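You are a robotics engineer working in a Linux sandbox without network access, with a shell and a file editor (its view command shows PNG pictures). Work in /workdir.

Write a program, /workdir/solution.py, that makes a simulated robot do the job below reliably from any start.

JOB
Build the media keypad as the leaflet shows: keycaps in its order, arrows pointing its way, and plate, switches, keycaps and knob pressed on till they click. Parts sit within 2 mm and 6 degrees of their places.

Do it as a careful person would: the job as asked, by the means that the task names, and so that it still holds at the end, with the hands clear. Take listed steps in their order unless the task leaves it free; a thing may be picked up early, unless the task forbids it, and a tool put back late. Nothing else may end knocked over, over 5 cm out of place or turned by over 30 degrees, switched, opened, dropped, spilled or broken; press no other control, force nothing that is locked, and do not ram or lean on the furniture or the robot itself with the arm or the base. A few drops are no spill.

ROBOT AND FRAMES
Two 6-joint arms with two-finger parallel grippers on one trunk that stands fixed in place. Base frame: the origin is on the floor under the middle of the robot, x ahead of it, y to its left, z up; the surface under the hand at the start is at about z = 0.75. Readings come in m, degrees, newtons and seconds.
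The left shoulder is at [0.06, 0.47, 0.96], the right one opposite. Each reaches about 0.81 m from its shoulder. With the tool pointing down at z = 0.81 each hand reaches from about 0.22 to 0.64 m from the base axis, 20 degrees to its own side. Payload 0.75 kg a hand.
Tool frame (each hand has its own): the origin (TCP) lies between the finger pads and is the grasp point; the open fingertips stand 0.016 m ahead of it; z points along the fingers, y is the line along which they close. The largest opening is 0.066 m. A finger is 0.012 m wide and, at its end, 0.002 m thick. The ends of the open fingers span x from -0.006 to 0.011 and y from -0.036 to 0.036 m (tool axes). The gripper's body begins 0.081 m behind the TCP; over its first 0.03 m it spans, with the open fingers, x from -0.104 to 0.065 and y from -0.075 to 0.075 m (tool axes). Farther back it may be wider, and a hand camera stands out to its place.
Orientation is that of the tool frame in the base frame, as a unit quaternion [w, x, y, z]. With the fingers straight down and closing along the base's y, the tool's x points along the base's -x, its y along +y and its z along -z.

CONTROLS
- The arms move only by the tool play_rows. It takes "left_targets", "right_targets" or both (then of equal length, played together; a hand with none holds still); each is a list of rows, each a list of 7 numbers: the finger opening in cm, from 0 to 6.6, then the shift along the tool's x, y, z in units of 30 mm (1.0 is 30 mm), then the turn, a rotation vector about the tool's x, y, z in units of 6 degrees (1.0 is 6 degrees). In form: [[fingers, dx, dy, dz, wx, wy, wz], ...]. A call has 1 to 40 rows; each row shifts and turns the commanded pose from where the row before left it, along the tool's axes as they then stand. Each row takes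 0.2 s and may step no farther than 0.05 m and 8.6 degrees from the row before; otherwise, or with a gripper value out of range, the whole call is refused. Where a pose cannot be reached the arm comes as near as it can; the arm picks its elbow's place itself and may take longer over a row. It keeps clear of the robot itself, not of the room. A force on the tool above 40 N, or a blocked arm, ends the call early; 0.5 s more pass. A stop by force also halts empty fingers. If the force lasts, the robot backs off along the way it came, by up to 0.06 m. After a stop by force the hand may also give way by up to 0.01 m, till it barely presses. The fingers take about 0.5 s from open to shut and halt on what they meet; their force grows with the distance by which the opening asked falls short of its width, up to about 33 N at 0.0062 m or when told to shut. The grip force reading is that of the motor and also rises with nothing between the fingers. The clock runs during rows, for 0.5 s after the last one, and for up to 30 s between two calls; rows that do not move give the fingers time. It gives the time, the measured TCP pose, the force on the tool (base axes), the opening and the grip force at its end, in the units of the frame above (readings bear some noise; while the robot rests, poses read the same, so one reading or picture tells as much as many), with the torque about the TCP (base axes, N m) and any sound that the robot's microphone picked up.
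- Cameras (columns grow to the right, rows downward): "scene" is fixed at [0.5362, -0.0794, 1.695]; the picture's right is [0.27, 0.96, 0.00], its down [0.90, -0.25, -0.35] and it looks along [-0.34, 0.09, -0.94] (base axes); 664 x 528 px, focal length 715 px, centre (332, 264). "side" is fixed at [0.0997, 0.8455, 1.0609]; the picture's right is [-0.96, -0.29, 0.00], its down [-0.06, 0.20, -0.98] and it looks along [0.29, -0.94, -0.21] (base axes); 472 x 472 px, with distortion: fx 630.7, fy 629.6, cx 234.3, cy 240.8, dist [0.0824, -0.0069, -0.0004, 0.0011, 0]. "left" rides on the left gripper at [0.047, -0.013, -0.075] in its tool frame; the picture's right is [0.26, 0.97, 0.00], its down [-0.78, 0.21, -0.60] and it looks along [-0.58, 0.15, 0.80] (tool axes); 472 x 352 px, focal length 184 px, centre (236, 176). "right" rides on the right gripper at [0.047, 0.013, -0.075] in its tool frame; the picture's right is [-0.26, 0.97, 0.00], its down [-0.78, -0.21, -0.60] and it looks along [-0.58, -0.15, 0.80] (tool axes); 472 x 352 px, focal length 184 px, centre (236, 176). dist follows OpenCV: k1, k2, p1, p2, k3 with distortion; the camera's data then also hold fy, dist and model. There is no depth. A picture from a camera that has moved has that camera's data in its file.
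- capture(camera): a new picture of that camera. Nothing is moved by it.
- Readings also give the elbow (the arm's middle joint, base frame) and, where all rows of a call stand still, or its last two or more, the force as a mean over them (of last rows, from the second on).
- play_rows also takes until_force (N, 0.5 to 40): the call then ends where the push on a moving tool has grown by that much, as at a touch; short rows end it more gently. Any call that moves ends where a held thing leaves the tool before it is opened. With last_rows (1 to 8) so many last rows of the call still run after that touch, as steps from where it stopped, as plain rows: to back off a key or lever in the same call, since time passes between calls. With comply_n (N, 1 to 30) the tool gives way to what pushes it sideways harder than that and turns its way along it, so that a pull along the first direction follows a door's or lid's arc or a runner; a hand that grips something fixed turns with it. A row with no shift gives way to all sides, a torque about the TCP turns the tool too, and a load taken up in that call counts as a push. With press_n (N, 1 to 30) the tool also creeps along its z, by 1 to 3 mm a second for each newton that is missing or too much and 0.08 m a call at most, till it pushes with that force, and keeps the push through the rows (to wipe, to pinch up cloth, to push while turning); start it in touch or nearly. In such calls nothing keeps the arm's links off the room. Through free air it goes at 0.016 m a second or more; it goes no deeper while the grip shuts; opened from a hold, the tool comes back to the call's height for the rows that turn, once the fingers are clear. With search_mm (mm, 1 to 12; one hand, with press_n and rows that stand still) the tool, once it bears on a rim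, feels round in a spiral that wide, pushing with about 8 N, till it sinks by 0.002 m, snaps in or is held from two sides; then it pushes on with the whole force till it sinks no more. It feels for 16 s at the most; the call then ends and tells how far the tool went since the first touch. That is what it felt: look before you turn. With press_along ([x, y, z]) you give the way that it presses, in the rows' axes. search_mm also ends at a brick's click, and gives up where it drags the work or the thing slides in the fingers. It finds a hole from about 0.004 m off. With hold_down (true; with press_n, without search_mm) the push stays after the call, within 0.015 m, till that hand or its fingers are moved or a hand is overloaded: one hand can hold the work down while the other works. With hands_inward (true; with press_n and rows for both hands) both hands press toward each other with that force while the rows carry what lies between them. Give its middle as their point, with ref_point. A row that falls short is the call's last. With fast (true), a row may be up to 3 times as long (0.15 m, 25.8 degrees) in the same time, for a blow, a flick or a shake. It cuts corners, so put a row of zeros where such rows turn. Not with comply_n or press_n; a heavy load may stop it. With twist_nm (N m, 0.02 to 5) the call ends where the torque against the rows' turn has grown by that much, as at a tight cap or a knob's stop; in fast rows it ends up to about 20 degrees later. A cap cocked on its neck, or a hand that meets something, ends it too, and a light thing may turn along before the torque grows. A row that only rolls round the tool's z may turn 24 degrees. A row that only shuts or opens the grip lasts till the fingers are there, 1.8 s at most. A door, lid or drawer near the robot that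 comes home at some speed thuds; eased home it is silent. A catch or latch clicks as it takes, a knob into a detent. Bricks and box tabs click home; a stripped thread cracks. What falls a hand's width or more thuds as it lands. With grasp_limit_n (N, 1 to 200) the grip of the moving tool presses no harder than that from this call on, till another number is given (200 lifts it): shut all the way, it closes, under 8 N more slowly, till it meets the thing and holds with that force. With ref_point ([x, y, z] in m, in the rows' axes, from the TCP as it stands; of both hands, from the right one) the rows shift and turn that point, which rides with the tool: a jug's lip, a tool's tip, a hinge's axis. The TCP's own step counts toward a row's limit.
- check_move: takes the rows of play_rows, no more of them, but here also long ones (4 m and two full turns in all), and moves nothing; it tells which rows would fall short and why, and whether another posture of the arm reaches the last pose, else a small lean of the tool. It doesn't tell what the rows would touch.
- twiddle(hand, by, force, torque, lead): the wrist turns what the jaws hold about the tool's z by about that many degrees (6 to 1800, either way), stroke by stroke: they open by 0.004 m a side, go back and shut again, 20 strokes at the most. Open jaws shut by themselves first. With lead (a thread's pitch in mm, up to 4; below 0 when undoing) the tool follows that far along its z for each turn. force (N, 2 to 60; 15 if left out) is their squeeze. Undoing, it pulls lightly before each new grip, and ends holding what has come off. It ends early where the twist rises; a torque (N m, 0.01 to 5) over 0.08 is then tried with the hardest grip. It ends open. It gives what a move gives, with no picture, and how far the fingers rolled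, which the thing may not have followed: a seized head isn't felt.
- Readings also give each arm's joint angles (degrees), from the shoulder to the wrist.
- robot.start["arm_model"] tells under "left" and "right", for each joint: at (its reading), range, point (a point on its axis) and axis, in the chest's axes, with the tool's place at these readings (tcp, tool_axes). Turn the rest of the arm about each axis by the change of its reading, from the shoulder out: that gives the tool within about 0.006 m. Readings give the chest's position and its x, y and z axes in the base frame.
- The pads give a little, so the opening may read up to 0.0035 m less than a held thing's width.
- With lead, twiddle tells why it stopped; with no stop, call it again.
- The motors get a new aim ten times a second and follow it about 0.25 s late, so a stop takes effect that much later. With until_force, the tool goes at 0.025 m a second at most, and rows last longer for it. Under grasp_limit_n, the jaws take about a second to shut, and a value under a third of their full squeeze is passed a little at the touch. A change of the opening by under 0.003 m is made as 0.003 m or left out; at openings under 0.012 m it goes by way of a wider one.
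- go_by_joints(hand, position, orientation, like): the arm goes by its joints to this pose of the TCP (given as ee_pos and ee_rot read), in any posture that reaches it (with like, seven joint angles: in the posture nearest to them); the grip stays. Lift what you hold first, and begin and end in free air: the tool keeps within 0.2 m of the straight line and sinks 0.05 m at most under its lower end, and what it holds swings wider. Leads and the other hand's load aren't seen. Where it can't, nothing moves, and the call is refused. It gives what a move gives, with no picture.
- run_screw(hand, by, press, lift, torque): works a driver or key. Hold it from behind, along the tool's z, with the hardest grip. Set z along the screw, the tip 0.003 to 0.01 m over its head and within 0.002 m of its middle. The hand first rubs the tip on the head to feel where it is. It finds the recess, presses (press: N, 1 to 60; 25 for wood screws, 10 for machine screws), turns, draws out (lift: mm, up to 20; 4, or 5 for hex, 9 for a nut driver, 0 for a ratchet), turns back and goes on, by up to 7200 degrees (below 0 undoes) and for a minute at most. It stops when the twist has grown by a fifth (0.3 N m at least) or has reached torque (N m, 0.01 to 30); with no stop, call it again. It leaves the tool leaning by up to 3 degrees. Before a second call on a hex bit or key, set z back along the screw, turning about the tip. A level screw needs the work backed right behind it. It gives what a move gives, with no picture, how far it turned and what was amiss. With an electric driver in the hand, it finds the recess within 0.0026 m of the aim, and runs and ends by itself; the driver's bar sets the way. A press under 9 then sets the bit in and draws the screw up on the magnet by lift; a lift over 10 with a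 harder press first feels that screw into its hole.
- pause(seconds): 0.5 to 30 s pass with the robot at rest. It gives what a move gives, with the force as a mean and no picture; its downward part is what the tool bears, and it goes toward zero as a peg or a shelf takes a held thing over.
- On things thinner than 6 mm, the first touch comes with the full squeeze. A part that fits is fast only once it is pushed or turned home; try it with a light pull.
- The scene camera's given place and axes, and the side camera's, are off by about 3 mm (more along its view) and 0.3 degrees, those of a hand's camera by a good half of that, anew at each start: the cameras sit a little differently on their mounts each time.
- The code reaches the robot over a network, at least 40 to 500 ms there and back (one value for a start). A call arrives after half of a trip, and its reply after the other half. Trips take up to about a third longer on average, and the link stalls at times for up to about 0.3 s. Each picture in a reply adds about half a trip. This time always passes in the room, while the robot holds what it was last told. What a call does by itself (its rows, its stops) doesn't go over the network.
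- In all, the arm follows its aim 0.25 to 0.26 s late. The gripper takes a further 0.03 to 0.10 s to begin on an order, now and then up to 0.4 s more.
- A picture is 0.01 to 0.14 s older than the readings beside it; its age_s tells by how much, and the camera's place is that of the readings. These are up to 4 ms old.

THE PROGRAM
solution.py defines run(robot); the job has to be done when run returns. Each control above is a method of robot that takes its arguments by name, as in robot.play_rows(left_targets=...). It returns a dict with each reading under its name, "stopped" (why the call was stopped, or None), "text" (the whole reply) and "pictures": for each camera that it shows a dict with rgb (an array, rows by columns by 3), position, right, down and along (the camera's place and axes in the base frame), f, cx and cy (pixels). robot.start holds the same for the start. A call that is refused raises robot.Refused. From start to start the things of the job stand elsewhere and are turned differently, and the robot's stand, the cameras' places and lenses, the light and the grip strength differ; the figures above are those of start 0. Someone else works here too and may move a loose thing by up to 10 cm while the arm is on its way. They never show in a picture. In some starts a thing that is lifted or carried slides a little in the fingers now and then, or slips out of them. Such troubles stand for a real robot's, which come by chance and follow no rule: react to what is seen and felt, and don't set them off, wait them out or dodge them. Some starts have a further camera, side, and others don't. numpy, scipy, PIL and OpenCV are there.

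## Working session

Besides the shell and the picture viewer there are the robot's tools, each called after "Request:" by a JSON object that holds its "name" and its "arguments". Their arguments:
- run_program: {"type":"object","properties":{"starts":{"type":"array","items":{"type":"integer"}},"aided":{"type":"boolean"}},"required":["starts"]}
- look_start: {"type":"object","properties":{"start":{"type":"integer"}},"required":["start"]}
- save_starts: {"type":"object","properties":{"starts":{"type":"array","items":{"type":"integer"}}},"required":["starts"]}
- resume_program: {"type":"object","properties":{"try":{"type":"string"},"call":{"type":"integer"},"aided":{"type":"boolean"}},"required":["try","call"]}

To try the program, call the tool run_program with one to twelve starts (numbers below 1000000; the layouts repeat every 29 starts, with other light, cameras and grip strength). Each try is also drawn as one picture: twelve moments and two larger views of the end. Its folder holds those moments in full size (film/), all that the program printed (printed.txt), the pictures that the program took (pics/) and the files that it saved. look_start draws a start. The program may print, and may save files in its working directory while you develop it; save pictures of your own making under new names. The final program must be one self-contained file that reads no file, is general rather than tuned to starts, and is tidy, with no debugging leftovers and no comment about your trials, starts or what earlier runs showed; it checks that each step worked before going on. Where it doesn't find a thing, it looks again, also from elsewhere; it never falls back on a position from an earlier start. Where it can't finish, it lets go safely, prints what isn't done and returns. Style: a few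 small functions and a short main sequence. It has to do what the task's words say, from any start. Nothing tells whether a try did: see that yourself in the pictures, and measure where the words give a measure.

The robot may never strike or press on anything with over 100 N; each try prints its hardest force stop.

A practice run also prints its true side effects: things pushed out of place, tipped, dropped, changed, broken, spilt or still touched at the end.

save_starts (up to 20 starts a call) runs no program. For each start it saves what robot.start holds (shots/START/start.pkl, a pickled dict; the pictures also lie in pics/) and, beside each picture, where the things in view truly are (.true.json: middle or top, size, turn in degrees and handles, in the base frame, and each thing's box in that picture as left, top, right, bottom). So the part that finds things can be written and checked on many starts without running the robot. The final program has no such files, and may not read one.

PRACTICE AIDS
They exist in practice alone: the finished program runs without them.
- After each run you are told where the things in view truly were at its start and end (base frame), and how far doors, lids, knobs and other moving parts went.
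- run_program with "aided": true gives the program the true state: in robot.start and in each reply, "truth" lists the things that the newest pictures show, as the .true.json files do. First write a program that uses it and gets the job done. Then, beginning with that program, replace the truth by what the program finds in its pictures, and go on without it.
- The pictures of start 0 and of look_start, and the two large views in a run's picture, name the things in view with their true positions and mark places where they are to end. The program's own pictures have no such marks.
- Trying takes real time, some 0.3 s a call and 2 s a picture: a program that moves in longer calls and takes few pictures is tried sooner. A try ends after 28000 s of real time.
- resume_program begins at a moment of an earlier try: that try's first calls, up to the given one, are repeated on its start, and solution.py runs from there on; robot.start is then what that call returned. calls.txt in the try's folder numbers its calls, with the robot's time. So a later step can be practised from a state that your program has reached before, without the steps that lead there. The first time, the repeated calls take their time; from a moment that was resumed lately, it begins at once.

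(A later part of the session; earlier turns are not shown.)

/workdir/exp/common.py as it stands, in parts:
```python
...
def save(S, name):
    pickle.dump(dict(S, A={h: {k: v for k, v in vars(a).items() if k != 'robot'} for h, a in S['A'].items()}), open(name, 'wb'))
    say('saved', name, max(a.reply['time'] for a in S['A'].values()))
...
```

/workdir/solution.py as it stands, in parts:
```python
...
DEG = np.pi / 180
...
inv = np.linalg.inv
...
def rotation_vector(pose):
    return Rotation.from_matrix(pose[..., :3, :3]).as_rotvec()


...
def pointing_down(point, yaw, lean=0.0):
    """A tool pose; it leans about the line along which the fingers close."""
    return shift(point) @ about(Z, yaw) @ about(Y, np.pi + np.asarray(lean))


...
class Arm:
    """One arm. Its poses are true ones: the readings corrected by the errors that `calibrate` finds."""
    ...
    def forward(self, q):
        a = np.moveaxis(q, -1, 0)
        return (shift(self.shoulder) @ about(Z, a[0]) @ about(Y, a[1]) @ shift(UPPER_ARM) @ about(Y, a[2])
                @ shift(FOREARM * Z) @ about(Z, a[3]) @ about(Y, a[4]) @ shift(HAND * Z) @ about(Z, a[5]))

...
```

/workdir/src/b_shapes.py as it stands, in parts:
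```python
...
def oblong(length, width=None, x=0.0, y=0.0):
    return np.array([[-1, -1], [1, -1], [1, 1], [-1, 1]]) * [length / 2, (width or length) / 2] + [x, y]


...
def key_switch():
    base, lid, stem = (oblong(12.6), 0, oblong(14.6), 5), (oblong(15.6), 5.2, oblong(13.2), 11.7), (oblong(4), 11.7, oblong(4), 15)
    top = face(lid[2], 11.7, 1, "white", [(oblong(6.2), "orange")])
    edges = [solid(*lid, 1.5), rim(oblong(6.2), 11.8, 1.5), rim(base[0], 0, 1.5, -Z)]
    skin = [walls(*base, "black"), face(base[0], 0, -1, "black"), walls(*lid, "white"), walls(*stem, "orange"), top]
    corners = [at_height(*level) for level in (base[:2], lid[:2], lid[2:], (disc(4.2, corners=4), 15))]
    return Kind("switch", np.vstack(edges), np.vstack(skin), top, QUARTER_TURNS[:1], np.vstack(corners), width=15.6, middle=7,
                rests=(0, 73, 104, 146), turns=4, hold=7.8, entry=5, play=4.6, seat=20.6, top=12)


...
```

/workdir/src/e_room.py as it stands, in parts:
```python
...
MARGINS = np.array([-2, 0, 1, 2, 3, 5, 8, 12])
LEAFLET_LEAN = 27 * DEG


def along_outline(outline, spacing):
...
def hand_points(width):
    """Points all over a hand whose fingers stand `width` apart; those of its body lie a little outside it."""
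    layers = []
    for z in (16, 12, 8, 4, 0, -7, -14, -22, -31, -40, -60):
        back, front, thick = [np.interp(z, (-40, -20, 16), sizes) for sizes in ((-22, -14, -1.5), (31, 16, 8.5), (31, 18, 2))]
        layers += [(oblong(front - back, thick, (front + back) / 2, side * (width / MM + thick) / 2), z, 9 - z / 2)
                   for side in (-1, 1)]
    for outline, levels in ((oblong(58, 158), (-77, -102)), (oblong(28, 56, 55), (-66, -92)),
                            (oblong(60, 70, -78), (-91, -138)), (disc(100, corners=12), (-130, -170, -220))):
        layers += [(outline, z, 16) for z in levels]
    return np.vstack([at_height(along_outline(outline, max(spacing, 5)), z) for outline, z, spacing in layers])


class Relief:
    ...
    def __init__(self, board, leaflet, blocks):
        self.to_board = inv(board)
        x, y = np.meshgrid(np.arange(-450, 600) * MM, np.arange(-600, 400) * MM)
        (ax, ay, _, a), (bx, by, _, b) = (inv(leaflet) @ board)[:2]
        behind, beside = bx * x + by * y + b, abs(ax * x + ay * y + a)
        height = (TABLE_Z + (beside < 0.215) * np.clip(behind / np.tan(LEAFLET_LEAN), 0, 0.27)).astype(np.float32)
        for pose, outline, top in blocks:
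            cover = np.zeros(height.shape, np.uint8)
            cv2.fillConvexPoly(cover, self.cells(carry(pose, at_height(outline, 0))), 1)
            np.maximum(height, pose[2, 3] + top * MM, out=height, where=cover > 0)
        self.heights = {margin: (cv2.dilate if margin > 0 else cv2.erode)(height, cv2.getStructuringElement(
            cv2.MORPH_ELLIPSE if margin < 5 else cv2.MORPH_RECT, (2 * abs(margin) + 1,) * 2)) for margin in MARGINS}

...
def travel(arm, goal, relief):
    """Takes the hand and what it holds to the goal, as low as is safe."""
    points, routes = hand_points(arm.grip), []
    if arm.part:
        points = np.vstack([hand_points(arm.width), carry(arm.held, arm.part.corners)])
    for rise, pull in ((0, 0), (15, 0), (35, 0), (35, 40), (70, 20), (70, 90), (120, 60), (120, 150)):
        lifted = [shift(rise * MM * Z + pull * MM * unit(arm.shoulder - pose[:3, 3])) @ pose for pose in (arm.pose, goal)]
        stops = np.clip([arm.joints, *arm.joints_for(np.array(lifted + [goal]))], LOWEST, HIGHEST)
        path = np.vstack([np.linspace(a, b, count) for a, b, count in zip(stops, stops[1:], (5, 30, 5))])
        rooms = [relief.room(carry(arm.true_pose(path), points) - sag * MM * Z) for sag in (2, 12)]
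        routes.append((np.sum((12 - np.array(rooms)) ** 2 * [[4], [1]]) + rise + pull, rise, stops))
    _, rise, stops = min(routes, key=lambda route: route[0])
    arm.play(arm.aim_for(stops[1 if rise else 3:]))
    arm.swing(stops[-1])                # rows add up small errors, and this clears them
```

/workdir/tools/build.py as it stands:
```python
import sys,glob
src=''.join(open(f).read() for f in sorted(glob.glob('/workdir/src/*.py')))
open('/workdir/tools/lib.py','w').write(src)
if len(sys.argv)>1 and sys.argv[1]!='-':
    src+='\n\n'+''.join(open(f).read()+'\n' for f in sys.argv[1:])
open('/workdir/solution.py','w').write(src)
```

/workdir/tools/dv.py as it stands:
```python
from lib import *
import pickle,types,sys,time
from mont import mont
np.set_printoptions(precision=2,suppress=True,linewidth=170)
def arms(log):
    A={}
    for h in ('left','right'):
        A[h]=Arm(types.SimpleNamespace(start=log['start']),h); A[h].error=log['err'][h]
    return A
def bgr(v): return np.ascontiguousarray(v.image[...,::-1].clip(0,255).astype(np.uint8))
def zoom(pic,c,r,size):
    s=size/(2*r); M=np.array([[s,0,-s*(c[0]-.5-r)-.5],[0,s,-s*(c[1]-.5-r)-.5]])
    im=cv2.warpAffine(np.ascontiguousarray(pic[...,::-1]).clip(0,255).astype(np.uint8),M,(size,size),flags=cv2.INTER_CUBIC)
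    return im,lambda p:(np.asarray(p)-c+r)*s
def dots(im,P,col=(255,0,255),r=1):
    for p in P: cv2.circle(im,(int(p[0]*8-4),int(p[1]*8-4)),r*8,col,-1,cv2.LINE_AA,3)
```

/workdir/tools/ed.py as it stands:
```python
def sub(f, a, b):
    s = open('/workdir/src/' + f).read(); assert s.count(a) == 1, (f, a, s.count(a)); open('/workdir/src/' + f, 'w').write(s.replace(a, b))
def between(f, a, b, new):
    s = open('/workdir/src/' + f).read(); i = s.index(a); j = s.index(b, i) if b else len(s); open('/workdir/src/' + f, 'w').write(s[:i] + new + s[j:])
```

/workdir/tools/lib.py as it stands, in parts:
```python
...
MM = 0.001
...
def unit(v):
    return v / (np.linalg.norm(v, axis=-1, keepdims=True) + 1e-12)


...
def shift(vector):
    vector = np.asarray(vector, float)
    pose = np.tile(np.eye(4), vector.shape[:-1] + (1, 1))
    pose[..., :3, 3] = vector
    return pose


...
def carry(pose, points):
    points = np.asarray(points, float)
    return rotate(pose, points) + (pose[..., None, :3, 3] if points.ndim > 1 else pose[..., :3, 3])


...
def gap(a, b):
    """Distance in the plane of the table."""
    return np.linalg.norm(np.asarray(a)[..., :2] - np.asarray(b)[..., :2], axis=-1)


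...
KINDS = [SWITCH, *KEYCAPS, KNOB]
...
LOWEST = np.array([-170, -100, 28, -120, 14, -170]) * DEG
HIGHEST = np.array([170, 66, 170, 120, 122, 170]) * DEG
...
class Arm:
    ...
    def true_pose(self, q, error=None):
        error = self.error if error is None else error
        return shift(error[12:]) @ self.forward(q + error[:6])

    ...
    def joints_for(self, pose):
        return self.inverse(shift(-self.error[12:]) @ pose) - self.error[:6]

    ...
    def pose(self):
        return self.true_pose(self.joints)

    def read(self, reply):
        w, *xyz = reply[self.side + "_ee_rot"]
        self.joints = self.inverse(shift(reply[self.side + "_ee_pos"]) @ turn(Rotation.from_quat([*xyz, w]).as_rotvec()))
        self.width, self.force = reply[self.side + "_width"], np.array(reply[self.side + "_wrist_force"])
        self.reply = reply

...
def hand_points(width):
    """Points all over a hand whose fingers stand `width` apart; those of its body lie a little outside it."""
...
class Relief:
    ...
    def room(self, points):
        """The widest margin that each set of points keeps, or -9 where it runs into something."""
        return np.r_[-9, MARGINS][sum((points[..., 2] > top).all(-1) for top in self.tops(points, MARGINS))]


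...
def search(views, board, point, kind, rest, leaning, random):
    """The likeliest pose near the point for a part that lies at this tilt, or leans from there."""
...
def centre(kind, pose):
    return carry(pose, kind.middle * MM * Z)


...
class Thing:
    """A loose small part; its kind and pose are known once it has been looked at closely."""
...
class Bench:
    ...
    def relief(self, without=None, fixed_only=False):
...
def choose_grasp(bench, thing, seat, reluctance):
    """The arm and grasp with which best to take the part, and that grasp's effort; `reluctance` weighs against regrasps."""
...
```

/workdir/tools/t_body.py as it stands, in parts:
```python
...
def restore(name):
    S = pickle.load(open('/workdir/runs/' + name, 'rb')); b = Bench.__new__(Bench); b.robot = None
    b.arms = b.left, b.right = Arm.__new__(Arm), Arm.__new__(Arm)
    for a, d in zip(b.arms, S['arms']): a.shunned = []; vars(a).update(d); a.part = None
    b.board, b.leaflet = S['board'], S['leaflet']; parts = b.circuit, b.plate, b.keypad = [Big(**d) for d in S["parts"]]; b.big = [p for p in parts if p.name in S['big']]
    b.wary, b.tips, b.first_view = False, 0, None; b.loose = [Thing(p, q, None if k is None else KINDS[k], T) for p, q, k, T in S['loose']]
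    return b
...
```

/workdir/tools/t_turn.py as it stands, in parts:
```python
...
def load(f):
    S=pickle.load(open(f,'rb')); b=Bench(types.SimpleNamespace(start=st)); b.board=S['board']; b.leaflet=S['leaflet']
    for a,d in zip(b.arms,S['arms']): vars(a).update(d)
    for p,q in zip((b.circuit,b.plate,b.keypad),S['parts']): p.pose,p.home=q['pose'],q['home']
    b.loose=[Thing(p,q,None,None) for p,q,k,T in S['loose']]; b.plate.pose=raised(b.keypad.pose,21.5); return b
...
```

```bash
cd /workdir; ls runs/082_start442/film | head -20; python3 -c "
from PIL import Image
import glob
f=sorted(glob.glob('runs/082_start442/film/*'))
print([Image.open(x).size for x in f[:3]])
im=Image.open('runs/082_start442/film.png'); print(im.size)
im.thumbnail((1300,1300)); im.save('tmp/a.png')"
```

```text
00_0s.png
01_44s.png
02_98s.png
03_158s.png
04_246s.png
05_385s.png
06_577s.png
07_713s.png
08_886s.png
09_1090s.png
10_1340s.png
11_1586s.png
[(640, 400), (640, 400), (640, 400)]
(1280, 1000)
```

View /workdir/tmp/a.png

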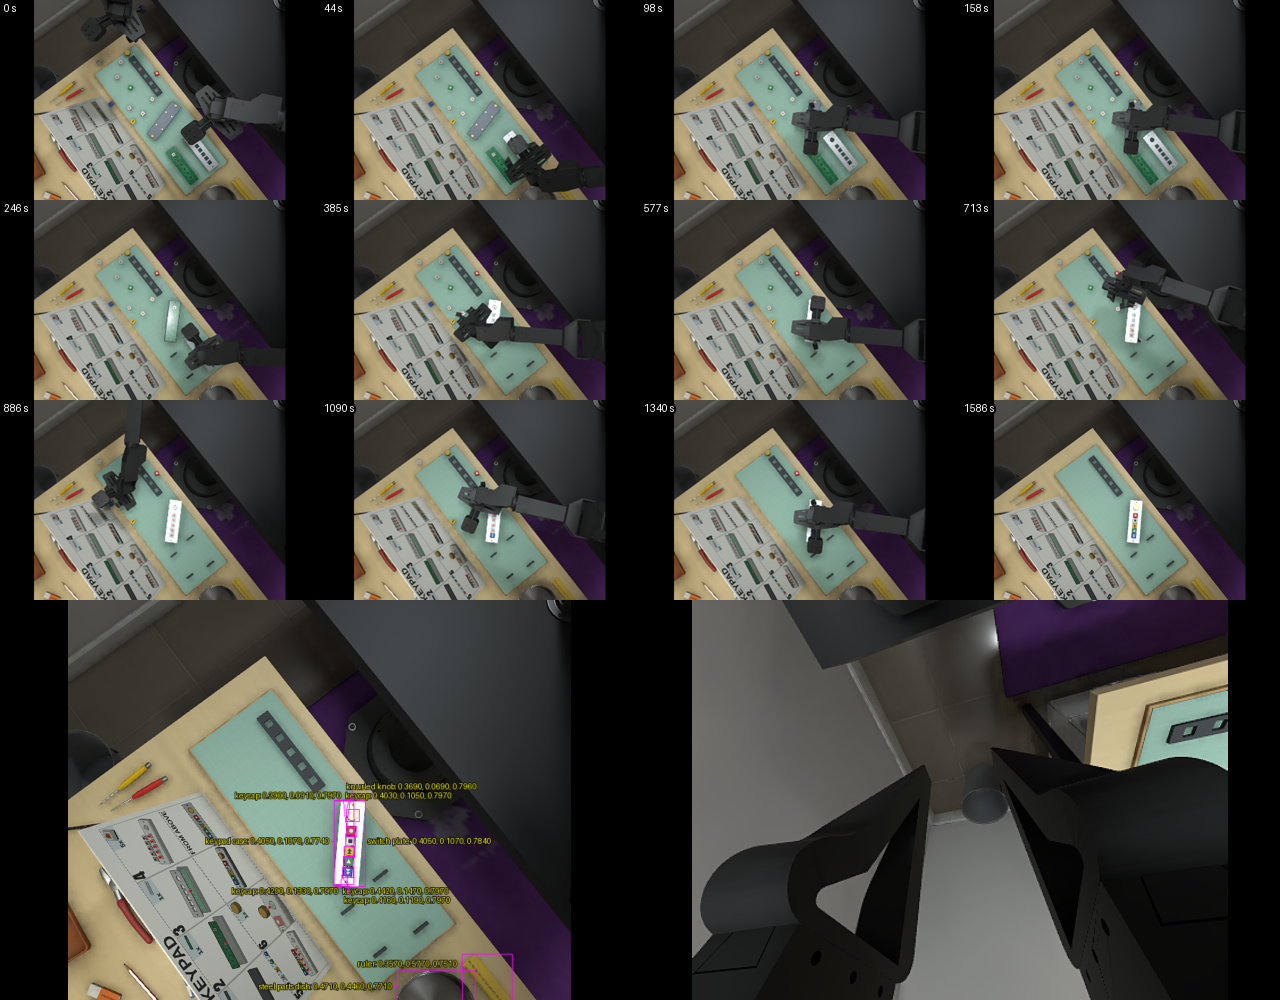

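```bash
cd /workdir; cat > exp/e32.py <<'EOF'
def main(robot):
    a = Arm(robot, 'right'); T0 = a.forward(a.joints)
    def rows(*poses):
        P = np.array([T0, *poses]); s = inv(P[:-1]) @ P[1:]
        return np.c_[np.full(len(s), 2), s[:, :3, 3] / 0.03, rotation_vector(s) / (6 * DEG)].tolist()
    for yaw in (0, 180):
      for y in (0.0, -0.15, -0.3):
        for z in (0.70, 0.76, 0.80, 0.84, 0.88, 0.95, 1.05):
            r = robot.check_move(right_targets=rows(pointing_down([0.32, y, z], yaw * DEG * 0.5), pointing_down([0.0, y, z], yaw * DEG * 0.5)))
            print(yaw, y, z, r['text'].replace('\n', ' | ')[:170])
EOF
python3 tools/build.py exp/e32.py; tail -5 solution.py
```

```text
      for y in (0.0, -0.15, -0.3):
        for z in (0.70, 0.76, 0.80, 0.84, 0.88, 0.95, 1.05):
            r = robot.check_move(right_targets=rows(pointing_down([0.32, y, z], yaw * DEG * 0.5), pointing_down([0.0, y, z], yaw * DEG * 0.5)))
            print(yaw, y, z, r['text'].replace('\n', ' | ')[:170])
```

```bash
cd /workdir; cat >> solution.py <<'EOF'
run = main
EOF
sed -i "s/print(yaw, y, z, r\['text'\].replace('\\\\n', ' | ')\[:170\])/print(yaw, y, z, r['text'].replace('\\\\n', ' | ')[:300], file=open('out.txt','a'))/" solution.py; tail -3 solution.py
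```

```text
            print(yaw, y, z, r['text'].replace('\n', ' | ')[:300], file=open('out.txt','a'))

run = main
```

Request:
{"name": "run_program", "arguments": {"starts": [442], "aided": true}}

```text
start 442: the program ran to its end; ended at 3 s after 42 calls; force stops 0; side effects: none; picture: runs/083_start442/film.png
truly, at the start (base frame, m): keypad case middle [0.435, 0.08, 0.774], turned 15.0 degrees; keypad circuit board middle [0.485, 0.255, 0.779], turned -90.0 degrees; switch plate middle [0.395, 0.255, 0.771], turned -90.0 degrees; key switch middle [0.483, 0.008, 0.768], turned 9.0 degrees; key switch middle [0.429, -0.207, 0.768], turned 143.0 degrees; key switch middle [0.476, -0.167, 0.768], turned 74.0 degrees; key switch middle [0.511, -0.041, 0.768], turned 164.0 degrees; key switch middle [0.42, -0.014, 0.768], turned 117.0 degrees; keycap middle [0.56, -0.099, 0.754], turned 0.0 degrees; keycap middle [0.46, -0.103, 0.765], turned -54.0 degrees; keycap middle [0.532, 0.009, 0.765], turned 21.0 degrees; keycap middle [0.497, -0.265, 0.754], turned -58.0 degrees; keycap middle [0.343, -0.085, 0.765], turned 69.0 degrees; knurled knob middle [0.385, -0.221, 0.769], turned 117.0 degrees; project board middle [0.44, 0.06, 0.759], turned -90.0 degrees; precision screwdriver middle [0.673, -0.221, 0.756], turned -6.0 degrees
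truly, at the end (base frame, m): keypad case middle [0.435, 0.08, 0.774], turned 15.0 degrees; keypad circuit board middle [0.485, 0.255, 0.779], turned -90.0 degrees; switch plate middle [0.395, 0.255, 0.771], turned -90.0 degrees; key switch middle [0.483, 0.008, 0.768], turned 9.0 degrees; key switch middle [0.429, -0.207, 0.768], turned 143.0 degrees; key switch middle [0.476, -0.167, 0.768], turned 74.0 degrees; key switch middle [0.511, -0.041, 0.768], turned 164.0 degrees; key switch middle [0.42, -0.014, 0.768], turned 117.0 degrees; keycap middle [0.56, -0.099, 0.754], turned 0.0 degrees; keycap middle [0.46, -0.103, 0.765], turned -54.0 degrees; keycap middle [0.532, 0.009, 0.765], turned 21.0 degrees; keycap middle [0.497, -0.265, 0.754], turned -58.0 degrees; keycap middle [0.343, -0.085, 0.765], turned 69.0 degrees; knurled knob middle [0.385, -0.221, 0.769], turned 117.0 degrees; project board middle [0.44, 0.06, 0.759], turned -90.0 degrees; precision screwdriver middle [0.673, -0.221, 0.756], turned -6.0 degrees
```

```bash
cd /workdir; cut -c1-210 runs/083_start442/out.txt | sed 's/right hand//; s/the arm would meet the robot.s body/BODY/g' | sed -n '1,14p;22,28p'
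```

```text
0 0.0 0.7  would fall short: row 2 (row 2: BODY; short by 0.239 m and 0.0 degrees; no clear posture reaches the last pose from here)
0 0.0 0.76  would fall short: row 2 (row 2: BODY; short by 0.202 m and 0.0 degrees; no clear posture reaches the last pose from here)
0 0.0 0.8  would fall short: row 2 (row 2: BODY; short by 0.191 m and 0.0 degrees; no clear posture reaches the last pose from here)
0 0.0 0.84  would fall short: row 2 (row 2: BODY; short by 0.185 m and 0.0 degrees; no clear posture reaches the last pose from here)
0 0.0 0.88 every row is in reach
0 0.0 0.95 every row is in reach
0 0.0 1.05  would fall short: row 1 (row 1: the arm is stretched; short by 0.009 m and 0.0 degrees; another posture of the arm reaches the last pose)
0 -0.15 0.7  would fall short: row 2 (row 2: BODY; short by 0.239 m and 0.0 degrees; no clear posture reaches the last pose from here)
0 -0.15 0.76  would fall short: row 2 (row 2: BODY; short by 0.23 m and 0.0 degrees; no clear posture reaches the last pose from here)
0 -0.15 0.8  would fall short: row 2 (row 2: BODY; short by 0.193 m and 0.0 degrees; no clear posture reaches the last pose from here)
0 -0.15 0.84  would fall short: row 2 (row 2: BODY; short by 0.184 m and 0.0 degrees; no clear posture reaches the last pose from here)
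0 -0.15 0.88 every row is in reach
0 -0.15 0.95 every row is in reach
0 -0.15 1.05 every row is in reach
180 0.0 0.7  would fall short: row 2 (row 2: BODY; short by 0.249 m and 0.0 degrees; no clear posture reaches the last pose from here)
180 0.0 0.76  would fall short: row 2 (row 2: BODY; short by 0.234 m and 0.0 degrees; no clear posture reaches the last pose from here)
180 0.0 0.8  would fall short: row 2 (row 2: BODY; short by 0.23 m and 0.0 degrees; no clear posture reaches the last pose from here)
180 0.0 0.84  would fall short: row 2 (row 2: BODY; short by 0.211 m and 0.0 degrees; no clear posture reaches the last pose from here)
180 0.0 0.88 every row is in reach
180 0.0 0.95 every row is in reach
180 0.0 1.05  would fall short: row 1 (row 1: the arm is stretched; short by 0.008 m and 3.0 degrees; another posture of the arm reaches the last pose)
```

```bash
cd /workdir/tools; python3 - <<'EOF'
from ed import *
sub('e_room.py','''LEAFLET_LEAN = 27 * DEG
''','''LEAFLET_LEAN = 27 * DEG
TRUNK = shift([0, 0, 0.84]), oblong(326, 1400), 0       # the top of the slab that bears the robot's shoulders
''')
sub('e_room.py','for pose, outline, top in blocks:','for pose, outline, top in [TRUNK, *blocks]:')
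sub('b_shapes.py','turns=4, hold=7.8,','turns=4, hold=6.2,')
EOF
grep -n "7\.8\|\.hold\b" ../src/*.py; python3 build.py - >/dev/null; python3 t_body.py | tail -4; sed -n '/^class Bench/,$p' ../src/i_bench.py
```

```text
../src/b_shapes.py:71:PLATE_EDGES = np.vstack([rim(outline, 5, 2.5) for outline in [oblong(160.3, 46.3), disc(17.8, KNOB_X)] + PIN_HOLES
../src/j_plan.py:96:    fitting = strain(bench.left, seat @ HALF_TURNS @ gripping(kind.hold)).clip(0, 999)
../src/j_plan.py:97:    grasps = turns @ gripping(kind.hold)
../src/j_plan.py:103:            for x, height, fault in [(0, 4.5, 0), (0, 7.8, 8)] + [(-4, 4.5, 4), (4, 4.5, 4)] * (kind is not KNOB):
../src/k_handle.py:158:        if arm is bench.left and carry(inv(arm.held), FINGERTIP)[2] / MM > kind.hold - 3.5:
../src/l_build.py:99:    x, width, hold = part.handle if by_handle else (0, part.width, part.hold)
../src/l_build.py:197:        by_handle = (True, False) if part.hold > 0 else (True,)       # a thin part's sides give no hold on the mat
32 [ 70.   3. 131. -65.  52. -62.] [ 309. -203.  915.] [ 0.74 -0.04 -0.67] min r 0.2 to shoulder 0.241
33 [ 68.  11. 128. -70.  48. -57.] [ 326. -186.  884.] [ 0.74 -0.03 -0.67] min r 0.2 to shoulder 0.262
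34 [ 66.  19. 125. -75.  45. -52.] [ 341. -173.  847.] [ 0.73 -0.03 -0.68] min r 0.206 to shoulder 0.28
35 [ 64.  27. 122. -80.  42. -47.] [ 354. -165.  805.] [ 0.71 -0.03 -0.7 ] min r 0.214 to shoulder 0.293
class Bench:
    """The robot's two arms, and what it knows of the things before it."""

    def __init__(self, robot):
        self.robot = robot
        self.arms = self.left, self.right = Arm(robot, "left"), Arm(robot, "right")
        self.plate = Big("plate", PLATE_EDGES, [(oblong(160, 46), 5)], 46, 0.3, 8, (69.7, 20.3, 1))
        self.circuit = Big("circuit board", CIRCUIT_EDGES, [(oblong(154, 40), 1.6), (disc(16, KNOB_X), 20)], 40, -3.5, 8,
                           (KNOB_X, 12, 2.6))
        self.keypad = Big("case", CASE_EDGES, [(oblong(160, 46), 14), (oblong(66, 34), 19), (oblong(150, 4), 25)], 46, 4, 0)
        self.big, self.loose, self.first_view = [self.plate, self.circuit, self.keypad], [], None
        self.wary, self.tips = False, 0     # whether a part may have fallen on the keypad, and how often that was tilted

    def relief(self, without=None, fixed_only=False):
        blocks = [(self.board, oblong(590, 210), 0), (self.board, RACK, 6.2),
                  (np.eye(4), oblong(354, 2000), 850),                          # the robot's stand
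                  (self.leaflet, oblong(1200, 300, 0, 178), 25),                # tools beside the leaflet
                  (self.leaflet, oblong(320, 300, -460, -60), 40)]              # the dish
        blocks += [(self.board, stand, 8) for stand in STANDS]
        blocks += [(part.pose, *block) for part in self.big if part is not without for block in part.blocks]
        blocks += [thing.block() for thing in self.loose if thing is not without and not fixed_only]
        return Relief(self.board, self.leaflet, blocks)

    def over_rack(self, point):
        return bool((abs(carry(inv(self.board), point)[:2] / MM - RACK.mean(0)) < np.ptp(RACK, axis=0) / 2 + 3).all())

    def sort_out(self, view):
        """Keeps the paints over the bare mat or table, bright ones over the dark rack, and those that stand out from the floor."""
        pixels = np.stack(np.meshgrid(*[np.arange(size) + 0.5 for size in view.open.shape[::-1]]), -1)
        x, y, _ = np.moveaxis(carry(inv(self.leaflet), view.hits(pixels, TABLE_Z)) / MM, -1, 0)
        fixed, behind = self.relief(fixed_only=True), np.zeros(x.shape)
        for level in MAT_Z + np.array([2, 6, 12, 18, 24, 31, 38]) * MM:
            points = view.hits(pixels, level)
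            top = fixed.tops(points, [2])[0]
            behind = np.maximum(behind, (top - MAT_Z) * (top > level) * (points[..., 0] > 0.185))
        low = (x > -295) & (x < 385) & (y > -300) & (y < np.where(abs(x) < 216, -1, 25)) & (behind < 7 * MM)
        bare, past_edge = low & (behind == 0), np.maximum(x - 358, -267 - y)
        find_paints(view, self.board)
        floor = ((past_edge > 0) * view.open)[..., None]
        usual = cv2.blur(view.shares * floor, (61, 61)) / (cv2.blur(floor, (61, 61))[..., None] + 1e-6)
        view.shares = np.maximum(view.shares - floor * usual, 0)
        view.shares[..., :-1] *= low[..., None]
        view.shares[~bare, -3:-1] = view.shares[~bare, -3:-1] ** 3 * [1, 0]
        cover = np.where(bare & (past_edge < 0), view.cover, view.shares[..., :-1].sum(2) * (past_edge < 4))
        view.cover = np.clip(2.5 * cover - 1.25, 0, 1)
        return view

    def note_loose(self, view, near=None, steepest=42 * DEG):
        """Brings the list of loose parts up to date with this view. Around `near` it adds none that may be mere glare."""
        steep = lambda point: unit(view.pose[:3, 3] - point)[2] > np.cos(steepest)
        patch = np.mgrid[-4:5:2, -4:5:2, 0:1].reshape(3, -1).T * MM
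        self.sort_out(view)
        self.loose = [thing for thing in self.loose
                      if not (steep(thing.point) and paints_at(view, thing.point + patch)[-1] > 0.9)]
        frame = self.board @ shift([20 * MM, 0, 5 * MM])
        cover, grid = top_view(view, view.cover, frame, (0.36, 0.17), 1.5 * MM)
        cover = cv2.GaussianBlur(cover, (0, 0), 3)
        cover -= np.maximum(*[cv2.morphologyEx(cover, cv2.MORPH_OPEN, np.ones(line)) for line in ((1, 41), (41, 1))])
        for peak in sorted(peaks(cover, 4, 0.23), key=lambda peak: -cover[peak]):
            point = carry(frame, [*grid[peak], 0])
            paints = paints_at(view, point + patch)
            point = view.hits(view.project(point), floor_under(self.board, point) + 6 * MM)
            wanted = near is None or gap(point, near) < 50 * MM and paints[PAINTS.index("white")] < 0.8 * paints[:-1].sum()
            if wanted and steep(point) and all(gap(point, thing.point) > 13 * MM for thing in self.loose):
                self.loose.append(Thing(point, paints))
        return view

    def spot_big(self, view, part):
        """The two likeliest poses of a long part in a picture from afar; a lost one may lean."""
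        paint = part.paint_in(view, self.board)
        if part.lost and view.changed is not None:
            paint = np.maximum(view.changed * (paint + 1), 2 * paint * view.covered_by(carry(part.pose, part.corners)))
        homes = [other.home for other in self.big if other is not part and other.pose is not None and not other.lost and other.on_stands()]

        def worth(fit):
            pose, quality = fit
            own = part.home is not None and gap(pose[:3, 3], part.home[:3, 3]) < 12 * MM
            taken = any(gap(pose[:3, 3], home[:3, 3]) < 40 * MM for home in homes)
            edge_on = pose[:3, 2] @ unit(view.pose[:3, 3] - pose[:3, 3]) < 0.2
            odd = np.clip((off_board(self.board, pose[:3, 3]) + 15) / 100, 0, 0.3) + 0.09 * tilt_of(pose) + edge_on
            return quality + 0.3 * part.painted(view, paint, pose) + 0.15 * own - 0.3 * taken - odd

        rolls, give = ((-45, -22, 0, 22, 45), 5) if part.lost else ((0,), 0.1)
        guesses = [guess for roll in rolls for guess in spot_long_part(view, paint, self.board, part.edges, part.height, roll * DEG)]
        fits = [refine([view], part.edges, guess, (2, 2, 0.1, give, give, 1.5), (3, 2, 1.5)) for guess in guesses]
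        best, *others = [pose for pose, _ in sorted(fits, key=worth, reverse=True)]
        return best, max(others, key=lambda pose: gap(pose[:3, 3], best[:3, 3]) > 15 * MM or abs(pose[:3, 0] @ best[:3, 0]) < 0.95)

    def scene(self):
        view = View(self.robot.capture(camera="scene")["pictures"]["scene"])
        self.first_view = self.first_view or view
        change = np.log((view.image + 20) / (self.first_view.image + 20))
        view.changed = np.clip(np.linalg.norm(change - np.median(change, (0, 1)), axis=2) / 0.15 - 0.5, 0, 1)
        return view

    def park(self, *arms):
        for arm in arms:
            drawn_in, parked = parking(arm)
            if not np.allclose(arm.joints, parked, atol=4 * DEG):
                travel(arm, arm.true_pose(drawn_in), self.relief())
                arm.swing(parked)

    def use(self, arm):
        """Takes the other arm out of this one's way, and this one back from its side."""
        self.park(self.left if arm is self.right else self.right)
        drawn_in, parked = parking(arm)
        if np.allclose(arm.joints, parked, atol=4 * DEG):
            arm.swing(drawn_in)
        return arm

    def survey(self):
        self.park(*self.arms)
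        self.loose = []
        return self.note_loose(self.scene(), steepest=70 * DEG)

    def get_ready(self):
        """Finds the board and the things on it, and calibrates both arms against them."""
        for arm in self.arms:
            for joints in parking(arm):
                arm.swing(joints)
        view = self.scene()
        self.board, quality = find_board(view)
        if quality < 0.25:
            raise Trouble("the project board is not to be seen")
        self.leaflet = find_leaflet(view, self.board)
        self.plate.home, self.circuit.home = self.board @ shift(np.array([[-195, -45, 8], [-195, 45, 8]]) * MM)
        for part in self.big:
            part.pose, _ = self.spot_big(view, part)
        self.note_loose(view, steepest=70 * DEG)
        for arm in (self.right, self.left):
            calibrate(self.use(arm), self.board, [(part.edges, part.pose) for part in self.big])
```

```bash
cd /workdir/tools; python3 - <<'EOF'
from ed import *
sub('e_room.py','''TRUNK = shift([0, 0, 0.84]), oblong(326, 1400), 0       # the top of the slab that bears the robot's shoulders
''','')
sub('e_room.py','for pose, outline, top in [TRUNK, *blocks]:','for pose, outline, top in blocks:')
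EOF
cd ..; cat > solution.py <<'EOF'
import numpy as np
from PIL import Image
def run(robot):
    s = robot.start
    print({k: v for k, v in s.items() if k.startswith('right')}); print(s['text'][:600])
    for c in ('scene', 'right', 'side'):
        try: Image.fromarray(robot.capture(camera=c)['pictures'][c]['rgb']).save(f'my_{c}.png')
        except Exception as e: print(e)
EOF
```

```text
(no output)
```

Request:
{"name": "resume_program", "arguments": {"try": "082_start442", "call": 656, "aided": true}}

```text
start 442: the program ran to its end; ended at 906 s after 3 calls; force stops 1, the hardest at 44 N; side effects: kp cap blue is still touched; picture: runs/084_start442/film.png
truly, at the start (base frame, m): keypad case middle [0.435, 0.08, 0.774], turned 15.0 degrees; keypad circuit board middle [0.485, 0.255, 0.779], turned -90.0 degrees; switch plate middle [0.395, 0.255, 0.771], turned -90.0 degrees; key switch middle [0.483, 0.008, 0.768], turned 9.0 degrees; key switch middle [0.429, -0.207, 0.768], turned 143.0 degrees; key switch middle [0.476, -0.167, 0.768], turned 74.0 degrees; key switch middle [0.511, -0.041, 0.768], turned 164.0 degrees; key switch middle [0.42, -0.014, 0.768], turned 117.0 degrees; keycap middle [0.56, -0.099, 0.754], turned 0.0 degrees; keycap middle [0.46, -0.103, 0.765], turned -54.0 degrees; keycap middle [0.532, 0.009, 0.765], turned 21.0 degrees; keycap middle [0.497, -0.265, 0.754], turned -58.0 degrees; keycap middle [0.343, -0.085, 0.765], turned 69.0 degrees; knurled knob middle [0.385, -0.221, 0.769], turned 117.0 degrees; project board middle [0.44, 0.06, 0.759], turned -90.0 degrees; precision screwdriver middle [0.673, -0.221, 0.756], turned -6.0 degrees
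truly, at the end (base frame, m): keypad case middle [0.408, 0.103, 0.774], turned -135.0 degrees; keypad circuit board middle [0.408, 0.103, 0.79], turned -135.0 degrees; switch plate middle [0.408, 0.103, 0.784], turned -135.0 degrees; key switch middle [0.393, 0.087, 0.789], turned 135.0 degrees; key switch middle [0.419, 0.114, 0.789], turned 135.0 degrees; key switch middle [0.433, 0.128, 0.789], turned 135.0 degrees; key switch middle [0.406, 0.101, 0.789], turned 45.0 degrees; key switch middle [0.446, 0.141, 0.789], turned -135.0 degrees; keycap middle [0.35, -0.159, 0.825], turned 178.0 degrees; keycap middle [0.46, -0.103, 0.765], turned -54.0 degrees; keycap middle [0.532, 0.009, 0.765], turned 21.0 degrees; keycap middle [0.497, -0.265, 0.754], turned -58.0 degrees; keycap middle [0.343, -0.085, 0.765], turned 69.0 degrees; knurled knob middle [0.385, -0.221, 0.769], turned 117.0 degrees; project board middle [0.44, 0.06, 0.759], turned -90.0 degrees; ruler middle [0.357, 0.577, 0.751], turned -89.0 degrees
{'right_ee_pos': [0.3444, -0.1719, 0.8311], 'right_ee_rot': [0.01, 0.92, -0.008, 0.392], 'right_wrist_force': [2.6, 6.5, -5.3], 'right_wrist_torque': [0.06, -0.04, -0.22], 'right_width': 0.0171, 'right_grasp_force': 33.0, 'right_joint angles': [65.2, 21.5, 0.0, 124.3, -76.7, 43.2, -50.4], 'right_elbow': [0.129, -0.3202, 1.2171], "right joints allow a turn about the tool's z of": [220.0, -120.0]}
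time: 905.3
left_ee_pos: [0.2392, 0.4693, 0.9996]
left_ee_rot: [0.002, 0.002, 1.0, 0.0]
left_wrist_force: [2.2, -1.6, 0.9]
left_wrist_torque: [0.07, 0.05, 0.09]
left_width: 0.0269
left_grasp_force: 0.0
left_joint angles: [0.2, -34.0, 0.0, 132.1, 0.0, 81.7, 0.0]
left_elbow: [-0.0577, 0.47, 1.2422]
right_ee_pos: [0.3444, -0.1719, 0.8311]
right_ee_rot: [0.01, 0.92, -0.008, 0.392]
right_wrist_force: [2.6, 6.5, -5.3]
right_wrist_torque: [0.06, -0.04, -0.22]
right_width: 0.0171
right_grasp_force: 33.0
right_joint angles: [65.2, 21.5, 0.0, 124.3, -76.7, 43.2, -50.4]
right_elbow: [0.129, -0.3202, 1.21
```

```bash
cd /workdir; python3 -c "
from PIL import Image
import os
ims=[Image.open(f'runs/084_start442/my_{c}.png') for c in ('scene','right','side') if os.path.exists(f'runs/084_start442/my_{c}.png')]
ims[0]=ims[0].crop((250,250,664,528)).resize((828,556))
W=sum(i.width for i in ims); o=Image.new('RGB',(W,560)); x=0
for i in ims: o.paste(i,(x,0)); x+=i.width
o.save('tmp/a.png')"; cd tools; python3 build.py - >/dev/null; python3 - <<'EOF'
from t_body import *
b=restore('082_start442/ck634.pkl'); a=b.right
a.read({'right_ee_pos': [0.3444, -0.1719, 0.8311], 'right_ee_rot': [0.01, 0.92, -0.008, 0.392], 'right_wrist_force': [2.6, 6.5, -5.3],'right_width': 0.0171})
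print(a.error[:6]/DEG, a.error[12:]/MM); print(a.pose.round(3))
H=hand_points(.02); pts=carry(a.pose,H); d=np.hypot(np.maximum(pts[:,0]-.177,0),np.maximum(pts[:,2]-.85,0))
for i in np.argsort(d)[:5]: print((H[i]/MM).round(),(pts[i]/MM).round(),d[i].round(3))
EOF
```

```text
[ 1.09 -0.09  0.12 -2.2  -1.21  2.04] [ 2.59 -3.09  0.62]
[[ 0.69  0.01  0.72  0.34]
 [-0.   -1.    0.02 -0.16]
 [ 0.72 -0.01 -0.69  0.83]
 [ 0.    0.    0.    1.  ]]
[-108.  -21. -138.] [ 167. -146.  850.] 0.0
[-108.    7. -138.] [ 167. -174.  849.] 0.0
[-108.   -7. -138.] [ 167. -160.  850.] 0.0
[-108.   35. -138.] [ 168. -202.  849.] 0.0
[-108.   21. -138.] [ 168. -188.  849.] 0.0
```

View /workdir/tmp/a.png

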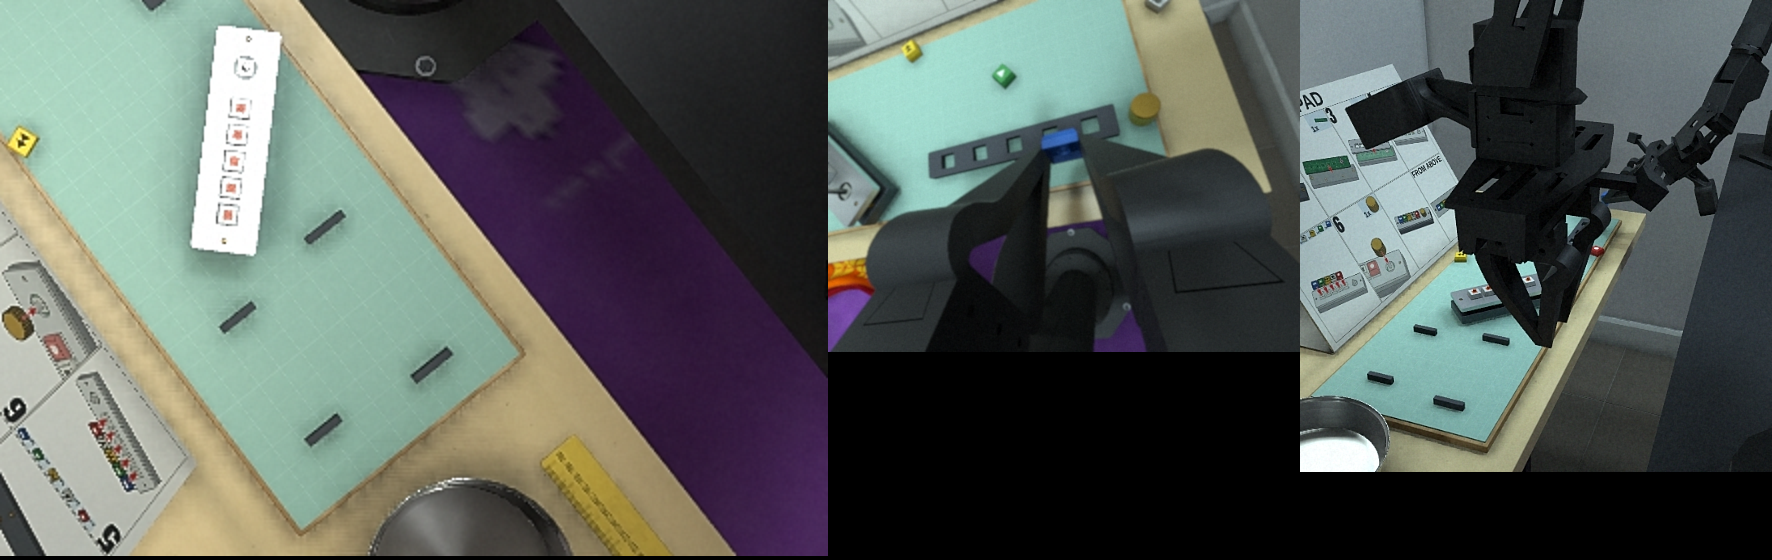

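```bash
cd /workdir/tools; cat > t_route.py <<'EOF'
from t_body import *
import glob,re
OLD=[(r,p,p) for r,p in ((0, 0), (15, 0), (35, 0), (35, 40), (70, 20), (70, 90), (120, 60), (120, 150))]
NEW=[(0,0,0),(15,0,0),(35,0,0),(70,0,0)]+[(r,*ps) for r,p in ((35, 40), (70, 20), (70, 90), (120, 60), (120, 150)) for ps in ((p,p),(p,0),(0,p))]
def plan(arm,goal,relief,points):
    out={}
    for rise,*pulls in set(OLD+NEW):
        lifted = [shift(rise * MM * Z + pull * MM * unit(arm.shoulder - pose[:3, 3])) @ pose for pose,pull in zip((arm.pose, goal),pulls)]
        stops = np.clip([arm.joints, *arm.joints_for(np.array(lifted + [goal]))], LOWEST, HIGHEST)
        path = np.vstack([np.linspace(a, b, count) for a, b, count in zip(stops, stops[1:], (5, 30, 5))])
        out[(rise,*pulls)] = np.array([relief.room(carry(arm.true_pose(path), points) - sag * MM * Z) for sag in (2, 12)])
    return out
R=[]
for d in sorted(glob.glob('/workdir/runs/08[12]*')):
    P=pickle.load(open(d+'/pics.pkl','rb')); txt=open(d+'/out.txt').read().split('\n'); ck=None; last=None
    at={}
    for l in txt:
        m=re.match(r' > fit_small #(\d+)',l)
        if m: ck=m.group(1)
        for i in re.findall(r'pic(\d+)',l): at[int(i)]=ck
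    for i in range(len(P)-1):
        if at.get(i) is None or P[i][7]=='scene' or P[i][7]!=P[i+1][7]: continue
        if np.linalg.norm((P[i][3]-P[i+1][3])[:3,3])<.03: continue
        if at[i]!=last: b=restore(d[14:]+f'/ck{at[i]}.pkl'); rel=b.relief(); last=at[i]
        a=getattr(b,P[i][7]); a.joints=a.joints_for(P[i][3]); pts=hand_points(.03)
        if (rel.room(carry(np.array([P[i][3],P[i+1][3]]),pts)-2*MM*Z)<0).any(): continue
        R.append((d[14:],i,plan(a,P[i+1][3],rel,pts)))
pickle.dump((R,OLD,NEW),open('/tmp/route.pkl','wb'))
EOF
time python3 t_route.py; cat > t_route2.py <<'EOF'
import pickle,numpy as np
R,OLD,NEW=pickle.load(open('/tmp/route.pkl','rb')); print(len(R))
for name,S in (('old',OLD),('new',NEW)):
  for pen in (0,1e4):
    bad=[];near=0;rises=[]
    for d,i,o in R:
        k=min(S,key=lambda k:np.sum((12-o[k])**2*[[4],[1]])+k[0]+max(k[1:])+pen*(o[k][0]<0).sum())
        if (o[k][0]<-2).any(): bad.append((d,i,k))
        near+=(o[k][0]<2).any(); rises.append(k[0])
    print(name,pen,len(bad),near,np.mean(rises),bad[:5])
EOF
python3 t_route2.py
```

```text
706
old 0 0 2 23.774787535410766 []
old 10000.0 0 2 23.774787535410766 []
new 0 0 2 27.096317280453256 []
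new 10000.0 0 2 27.096317280453256 []
real	1m2.902s
user	1m0.284s
sys	0m2.208s
```

```bash
cd /workdir/tools; python3 - <<'EOF'
from ed import *
sub('e_room.py','''LEAFLET_LEAN = 27 * DEG
''','''LEAFLET_LEAN = 27 * DEG
DETOURS = [(0, 0, 0), (15, 0, 0), (35, 0, 0), (35, 40, 40), (70, 20, 20), (70, 90, 90), (70, 90, 0), (70, 0, 90),
           (120, 60, 60), (120, 150, 150), (120, 150, 0), (120, 0, 150)]        # up, and toward the shoulder at either end
''')
sub('e_room.py','''    for rise, pull in ((0, 0), (15, 0), (35, 0), (35, 40), (70, 20), (70, 90), (120, 60), (120, 150)):
        lifted = [shift(rise * MM * Z + pull * MM * unit(arm.shoulder - pose[:3, 3])) @ pose for pose in (arm.pose, goal)]
''','''    for rise, *pulls in DETOURS:
        lifted = [shift(rise * MM * Z + pull * MM * unit(arm.shoulder - pose[:3, 3])) @ pose
                  for pose, pull in zip((arm.pose, goal), pulls)]
''')
sub('e_room.py','+ rise + pull, rise, stops))','+ rise + max(pulls), rise, stops))')
sub('e_room.py','(oblong(60, 70, -78), (-91, -138))','(oblong(60, 70, -78), (-91, -138, -168))')
EOF
python3 build.py - >/dev/null; python3 t_body.py | tail -8; ls t_*.py | tr '\n' ' '
cat > t_grasp.py <<'EOF'
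from t_body import *
import glob,re,lib
new=lib.hand_points
def old(w):
    H=new(w); return H[abs(H[:,2]+.168)>1e-6]
seen=set()
for d in sorted(glob.glob('/workdir/runs/0[78]*'),reverse=True):
    if not glob.glob(d+'/ck*.pkl') or not os.path.exists(d+'/pics.pkl') if (os:=__import__('os')) else 0: continue
    lay=int(d.split('start')[1])%29; txt=open(d+'/out.txt').read().split('\n')
    if lay in seen or sum('fit_small' in l for l in txt)<11: continue
    seen.add(lay); P=pickle.load(open(d+'/pics.pkl','rb')); out=[]
    for k,l in enumerate(txt):
        m=re.match(r' > fit_small #(\d+) t\d+ +(.*) (\S+)$',l)
        if m: ck,name,x=m.groups(); first=True
        m=re.search(r'> choose_grasp.*Thing\((.*?) \[',l)
        if m and first:
            first=False; i=int([j for x in txt[:k] for j in re.findall(r'pic(\d+)',x)][-1])
            if not P[i][6] or P[i][0]!='inspect': continue
            b=restore(d[14:]+f'/ck{ck}.pkl'); kind=next(K for K in KINDS if K.name==m.group(1)); pose=P[i][6][0][2]; p=centre(kind,pose)
            if p[0]>0.33: continue
            b.loose=[t for t in b.loose if gap(t.point,p)>.015]; th=Thing(p,None,kind,pose); b.loose.append(th); c=[]
            for f in (old,new):
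                lib.hand_points=f; c.append(choose_grasp(b,th,b.keypad.pose@shift([float(x)*MM,0,kind.seat*MM]),0)[2])
            if abs(c[0]-c[1])>.5: out.append((kind.name,(p/MM).round(),np.round(c,1)))
    print(lay,out,flush=True)
EOF
timeout 550 python3 t_grasp.py
```

```text
6 [37. 51. 56. -6. 76. 45.] [ 511. -155.  816.] [ 0.03 -0.11 -0.99] min r 0.456 to shoulder 0.48
7 [36. 52. 55. -2. 81. 42.] [ 496. -163.  815.] [-0.09 -0.1  -0.99] min r 0.453 to shoulder 0.472
8 [34. 53. 54.  3. 87. 39.] [ 481. -169.  817.] [-0.22 -0.08 -0.97] min r 0.449 to shoulder 0.464
9 [33. 53. 53.  8. 92. 36.] [ 467. -174.  822.] [-0.34 -0.06 -0.94] min r 0.447 to shoulder 0.456
10 [32. 54. 52. 12. 98. 33.] [ 453. -178.  829.] [-0.45 -0.03 -0.89] min r 0.446 to shoulder 0.45
11 [ 30.  55.  50.  17. 104.  31.] [ 441. -182.  839.] [-0.55  0.01 -0.83] min r 0.448 to shoulder 0.444
12 [ 29.  55.  49.  22. 109.  28.] [ 431. -186.  852.] [-0.65  0.04 -0.76] min r 0.449 to shoulder 0.439
13 [ 29.  59.  50.  21. 106.  27.] [ 432. -185.  817.] [-0.65  0.04 -0.76] min r 0.449 to shoulder 0.44
t_acc.py t_alias.py t_awk.py t_bias.py t_big.py t_body.py t_cal.py t_cap.py t_ck.py t_click.py t_click2.py t_close.py t_col.py t_contact.py t_drop.py t_edge.py t_edge2.py t_edge3.py t_edge4.py t_fail.py t_false.py t_fb.py t_fb10.py t_fb2.py t_fb3.py t_fb4.py t_fb5.py t_fb6.py t_fb7.py t_fb8.py t_fb9.py t_fing.py t_geo.py t_geo2.py t_grav.py t_held.py t_hold.py t_ins.py t_ins2.py t_ins3.py t_insp.py t_insp2.py t_insp2b.py t_insp3.py t_insp4.py t_insp_b.py t_jumps.py t_land.py t_lat.py t_loc.py t_low.py t_miss.py t_mv.py t_mv2.py t_mv3.py t_mv4.py t_mv5.py t_nat.py t_noclick.py t_noise.py t_one.py t_others.py t_over.py t_over2.py t_park.py t_pcb.py t_pcb2.py t_pcb3.py t_pcb4.py t_ph.py t_plan.py t_push.py t_rank.py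 t_rec.py t_res.py t_route.py t_route2.py t_seq.py t_set.py t_set2.py t_sh.py t_slip.py t_slip2.py t_slip3.py t_slip4.py t_spot.py t_spot3.py t_st.py t_st2.py t_stand.py t_sur.py t_sur2.py t_sym.py t_tab.py t_tau.py t_track.py t_try.py t_try2.py t_turn.py t_widths.py t_widths2.py t_x.py t_yaw.py t_zoom.py 18 []
17 []
15 []
14 []
13 []
12 []
11 []
10 []
9 []
8 []
7 []
6 []
5 []
4 []
3 []
2 []
1 []
0 []
28 []
27 []
26 []
25 []
24 []
21 []
20 []
19 []
16 []
```

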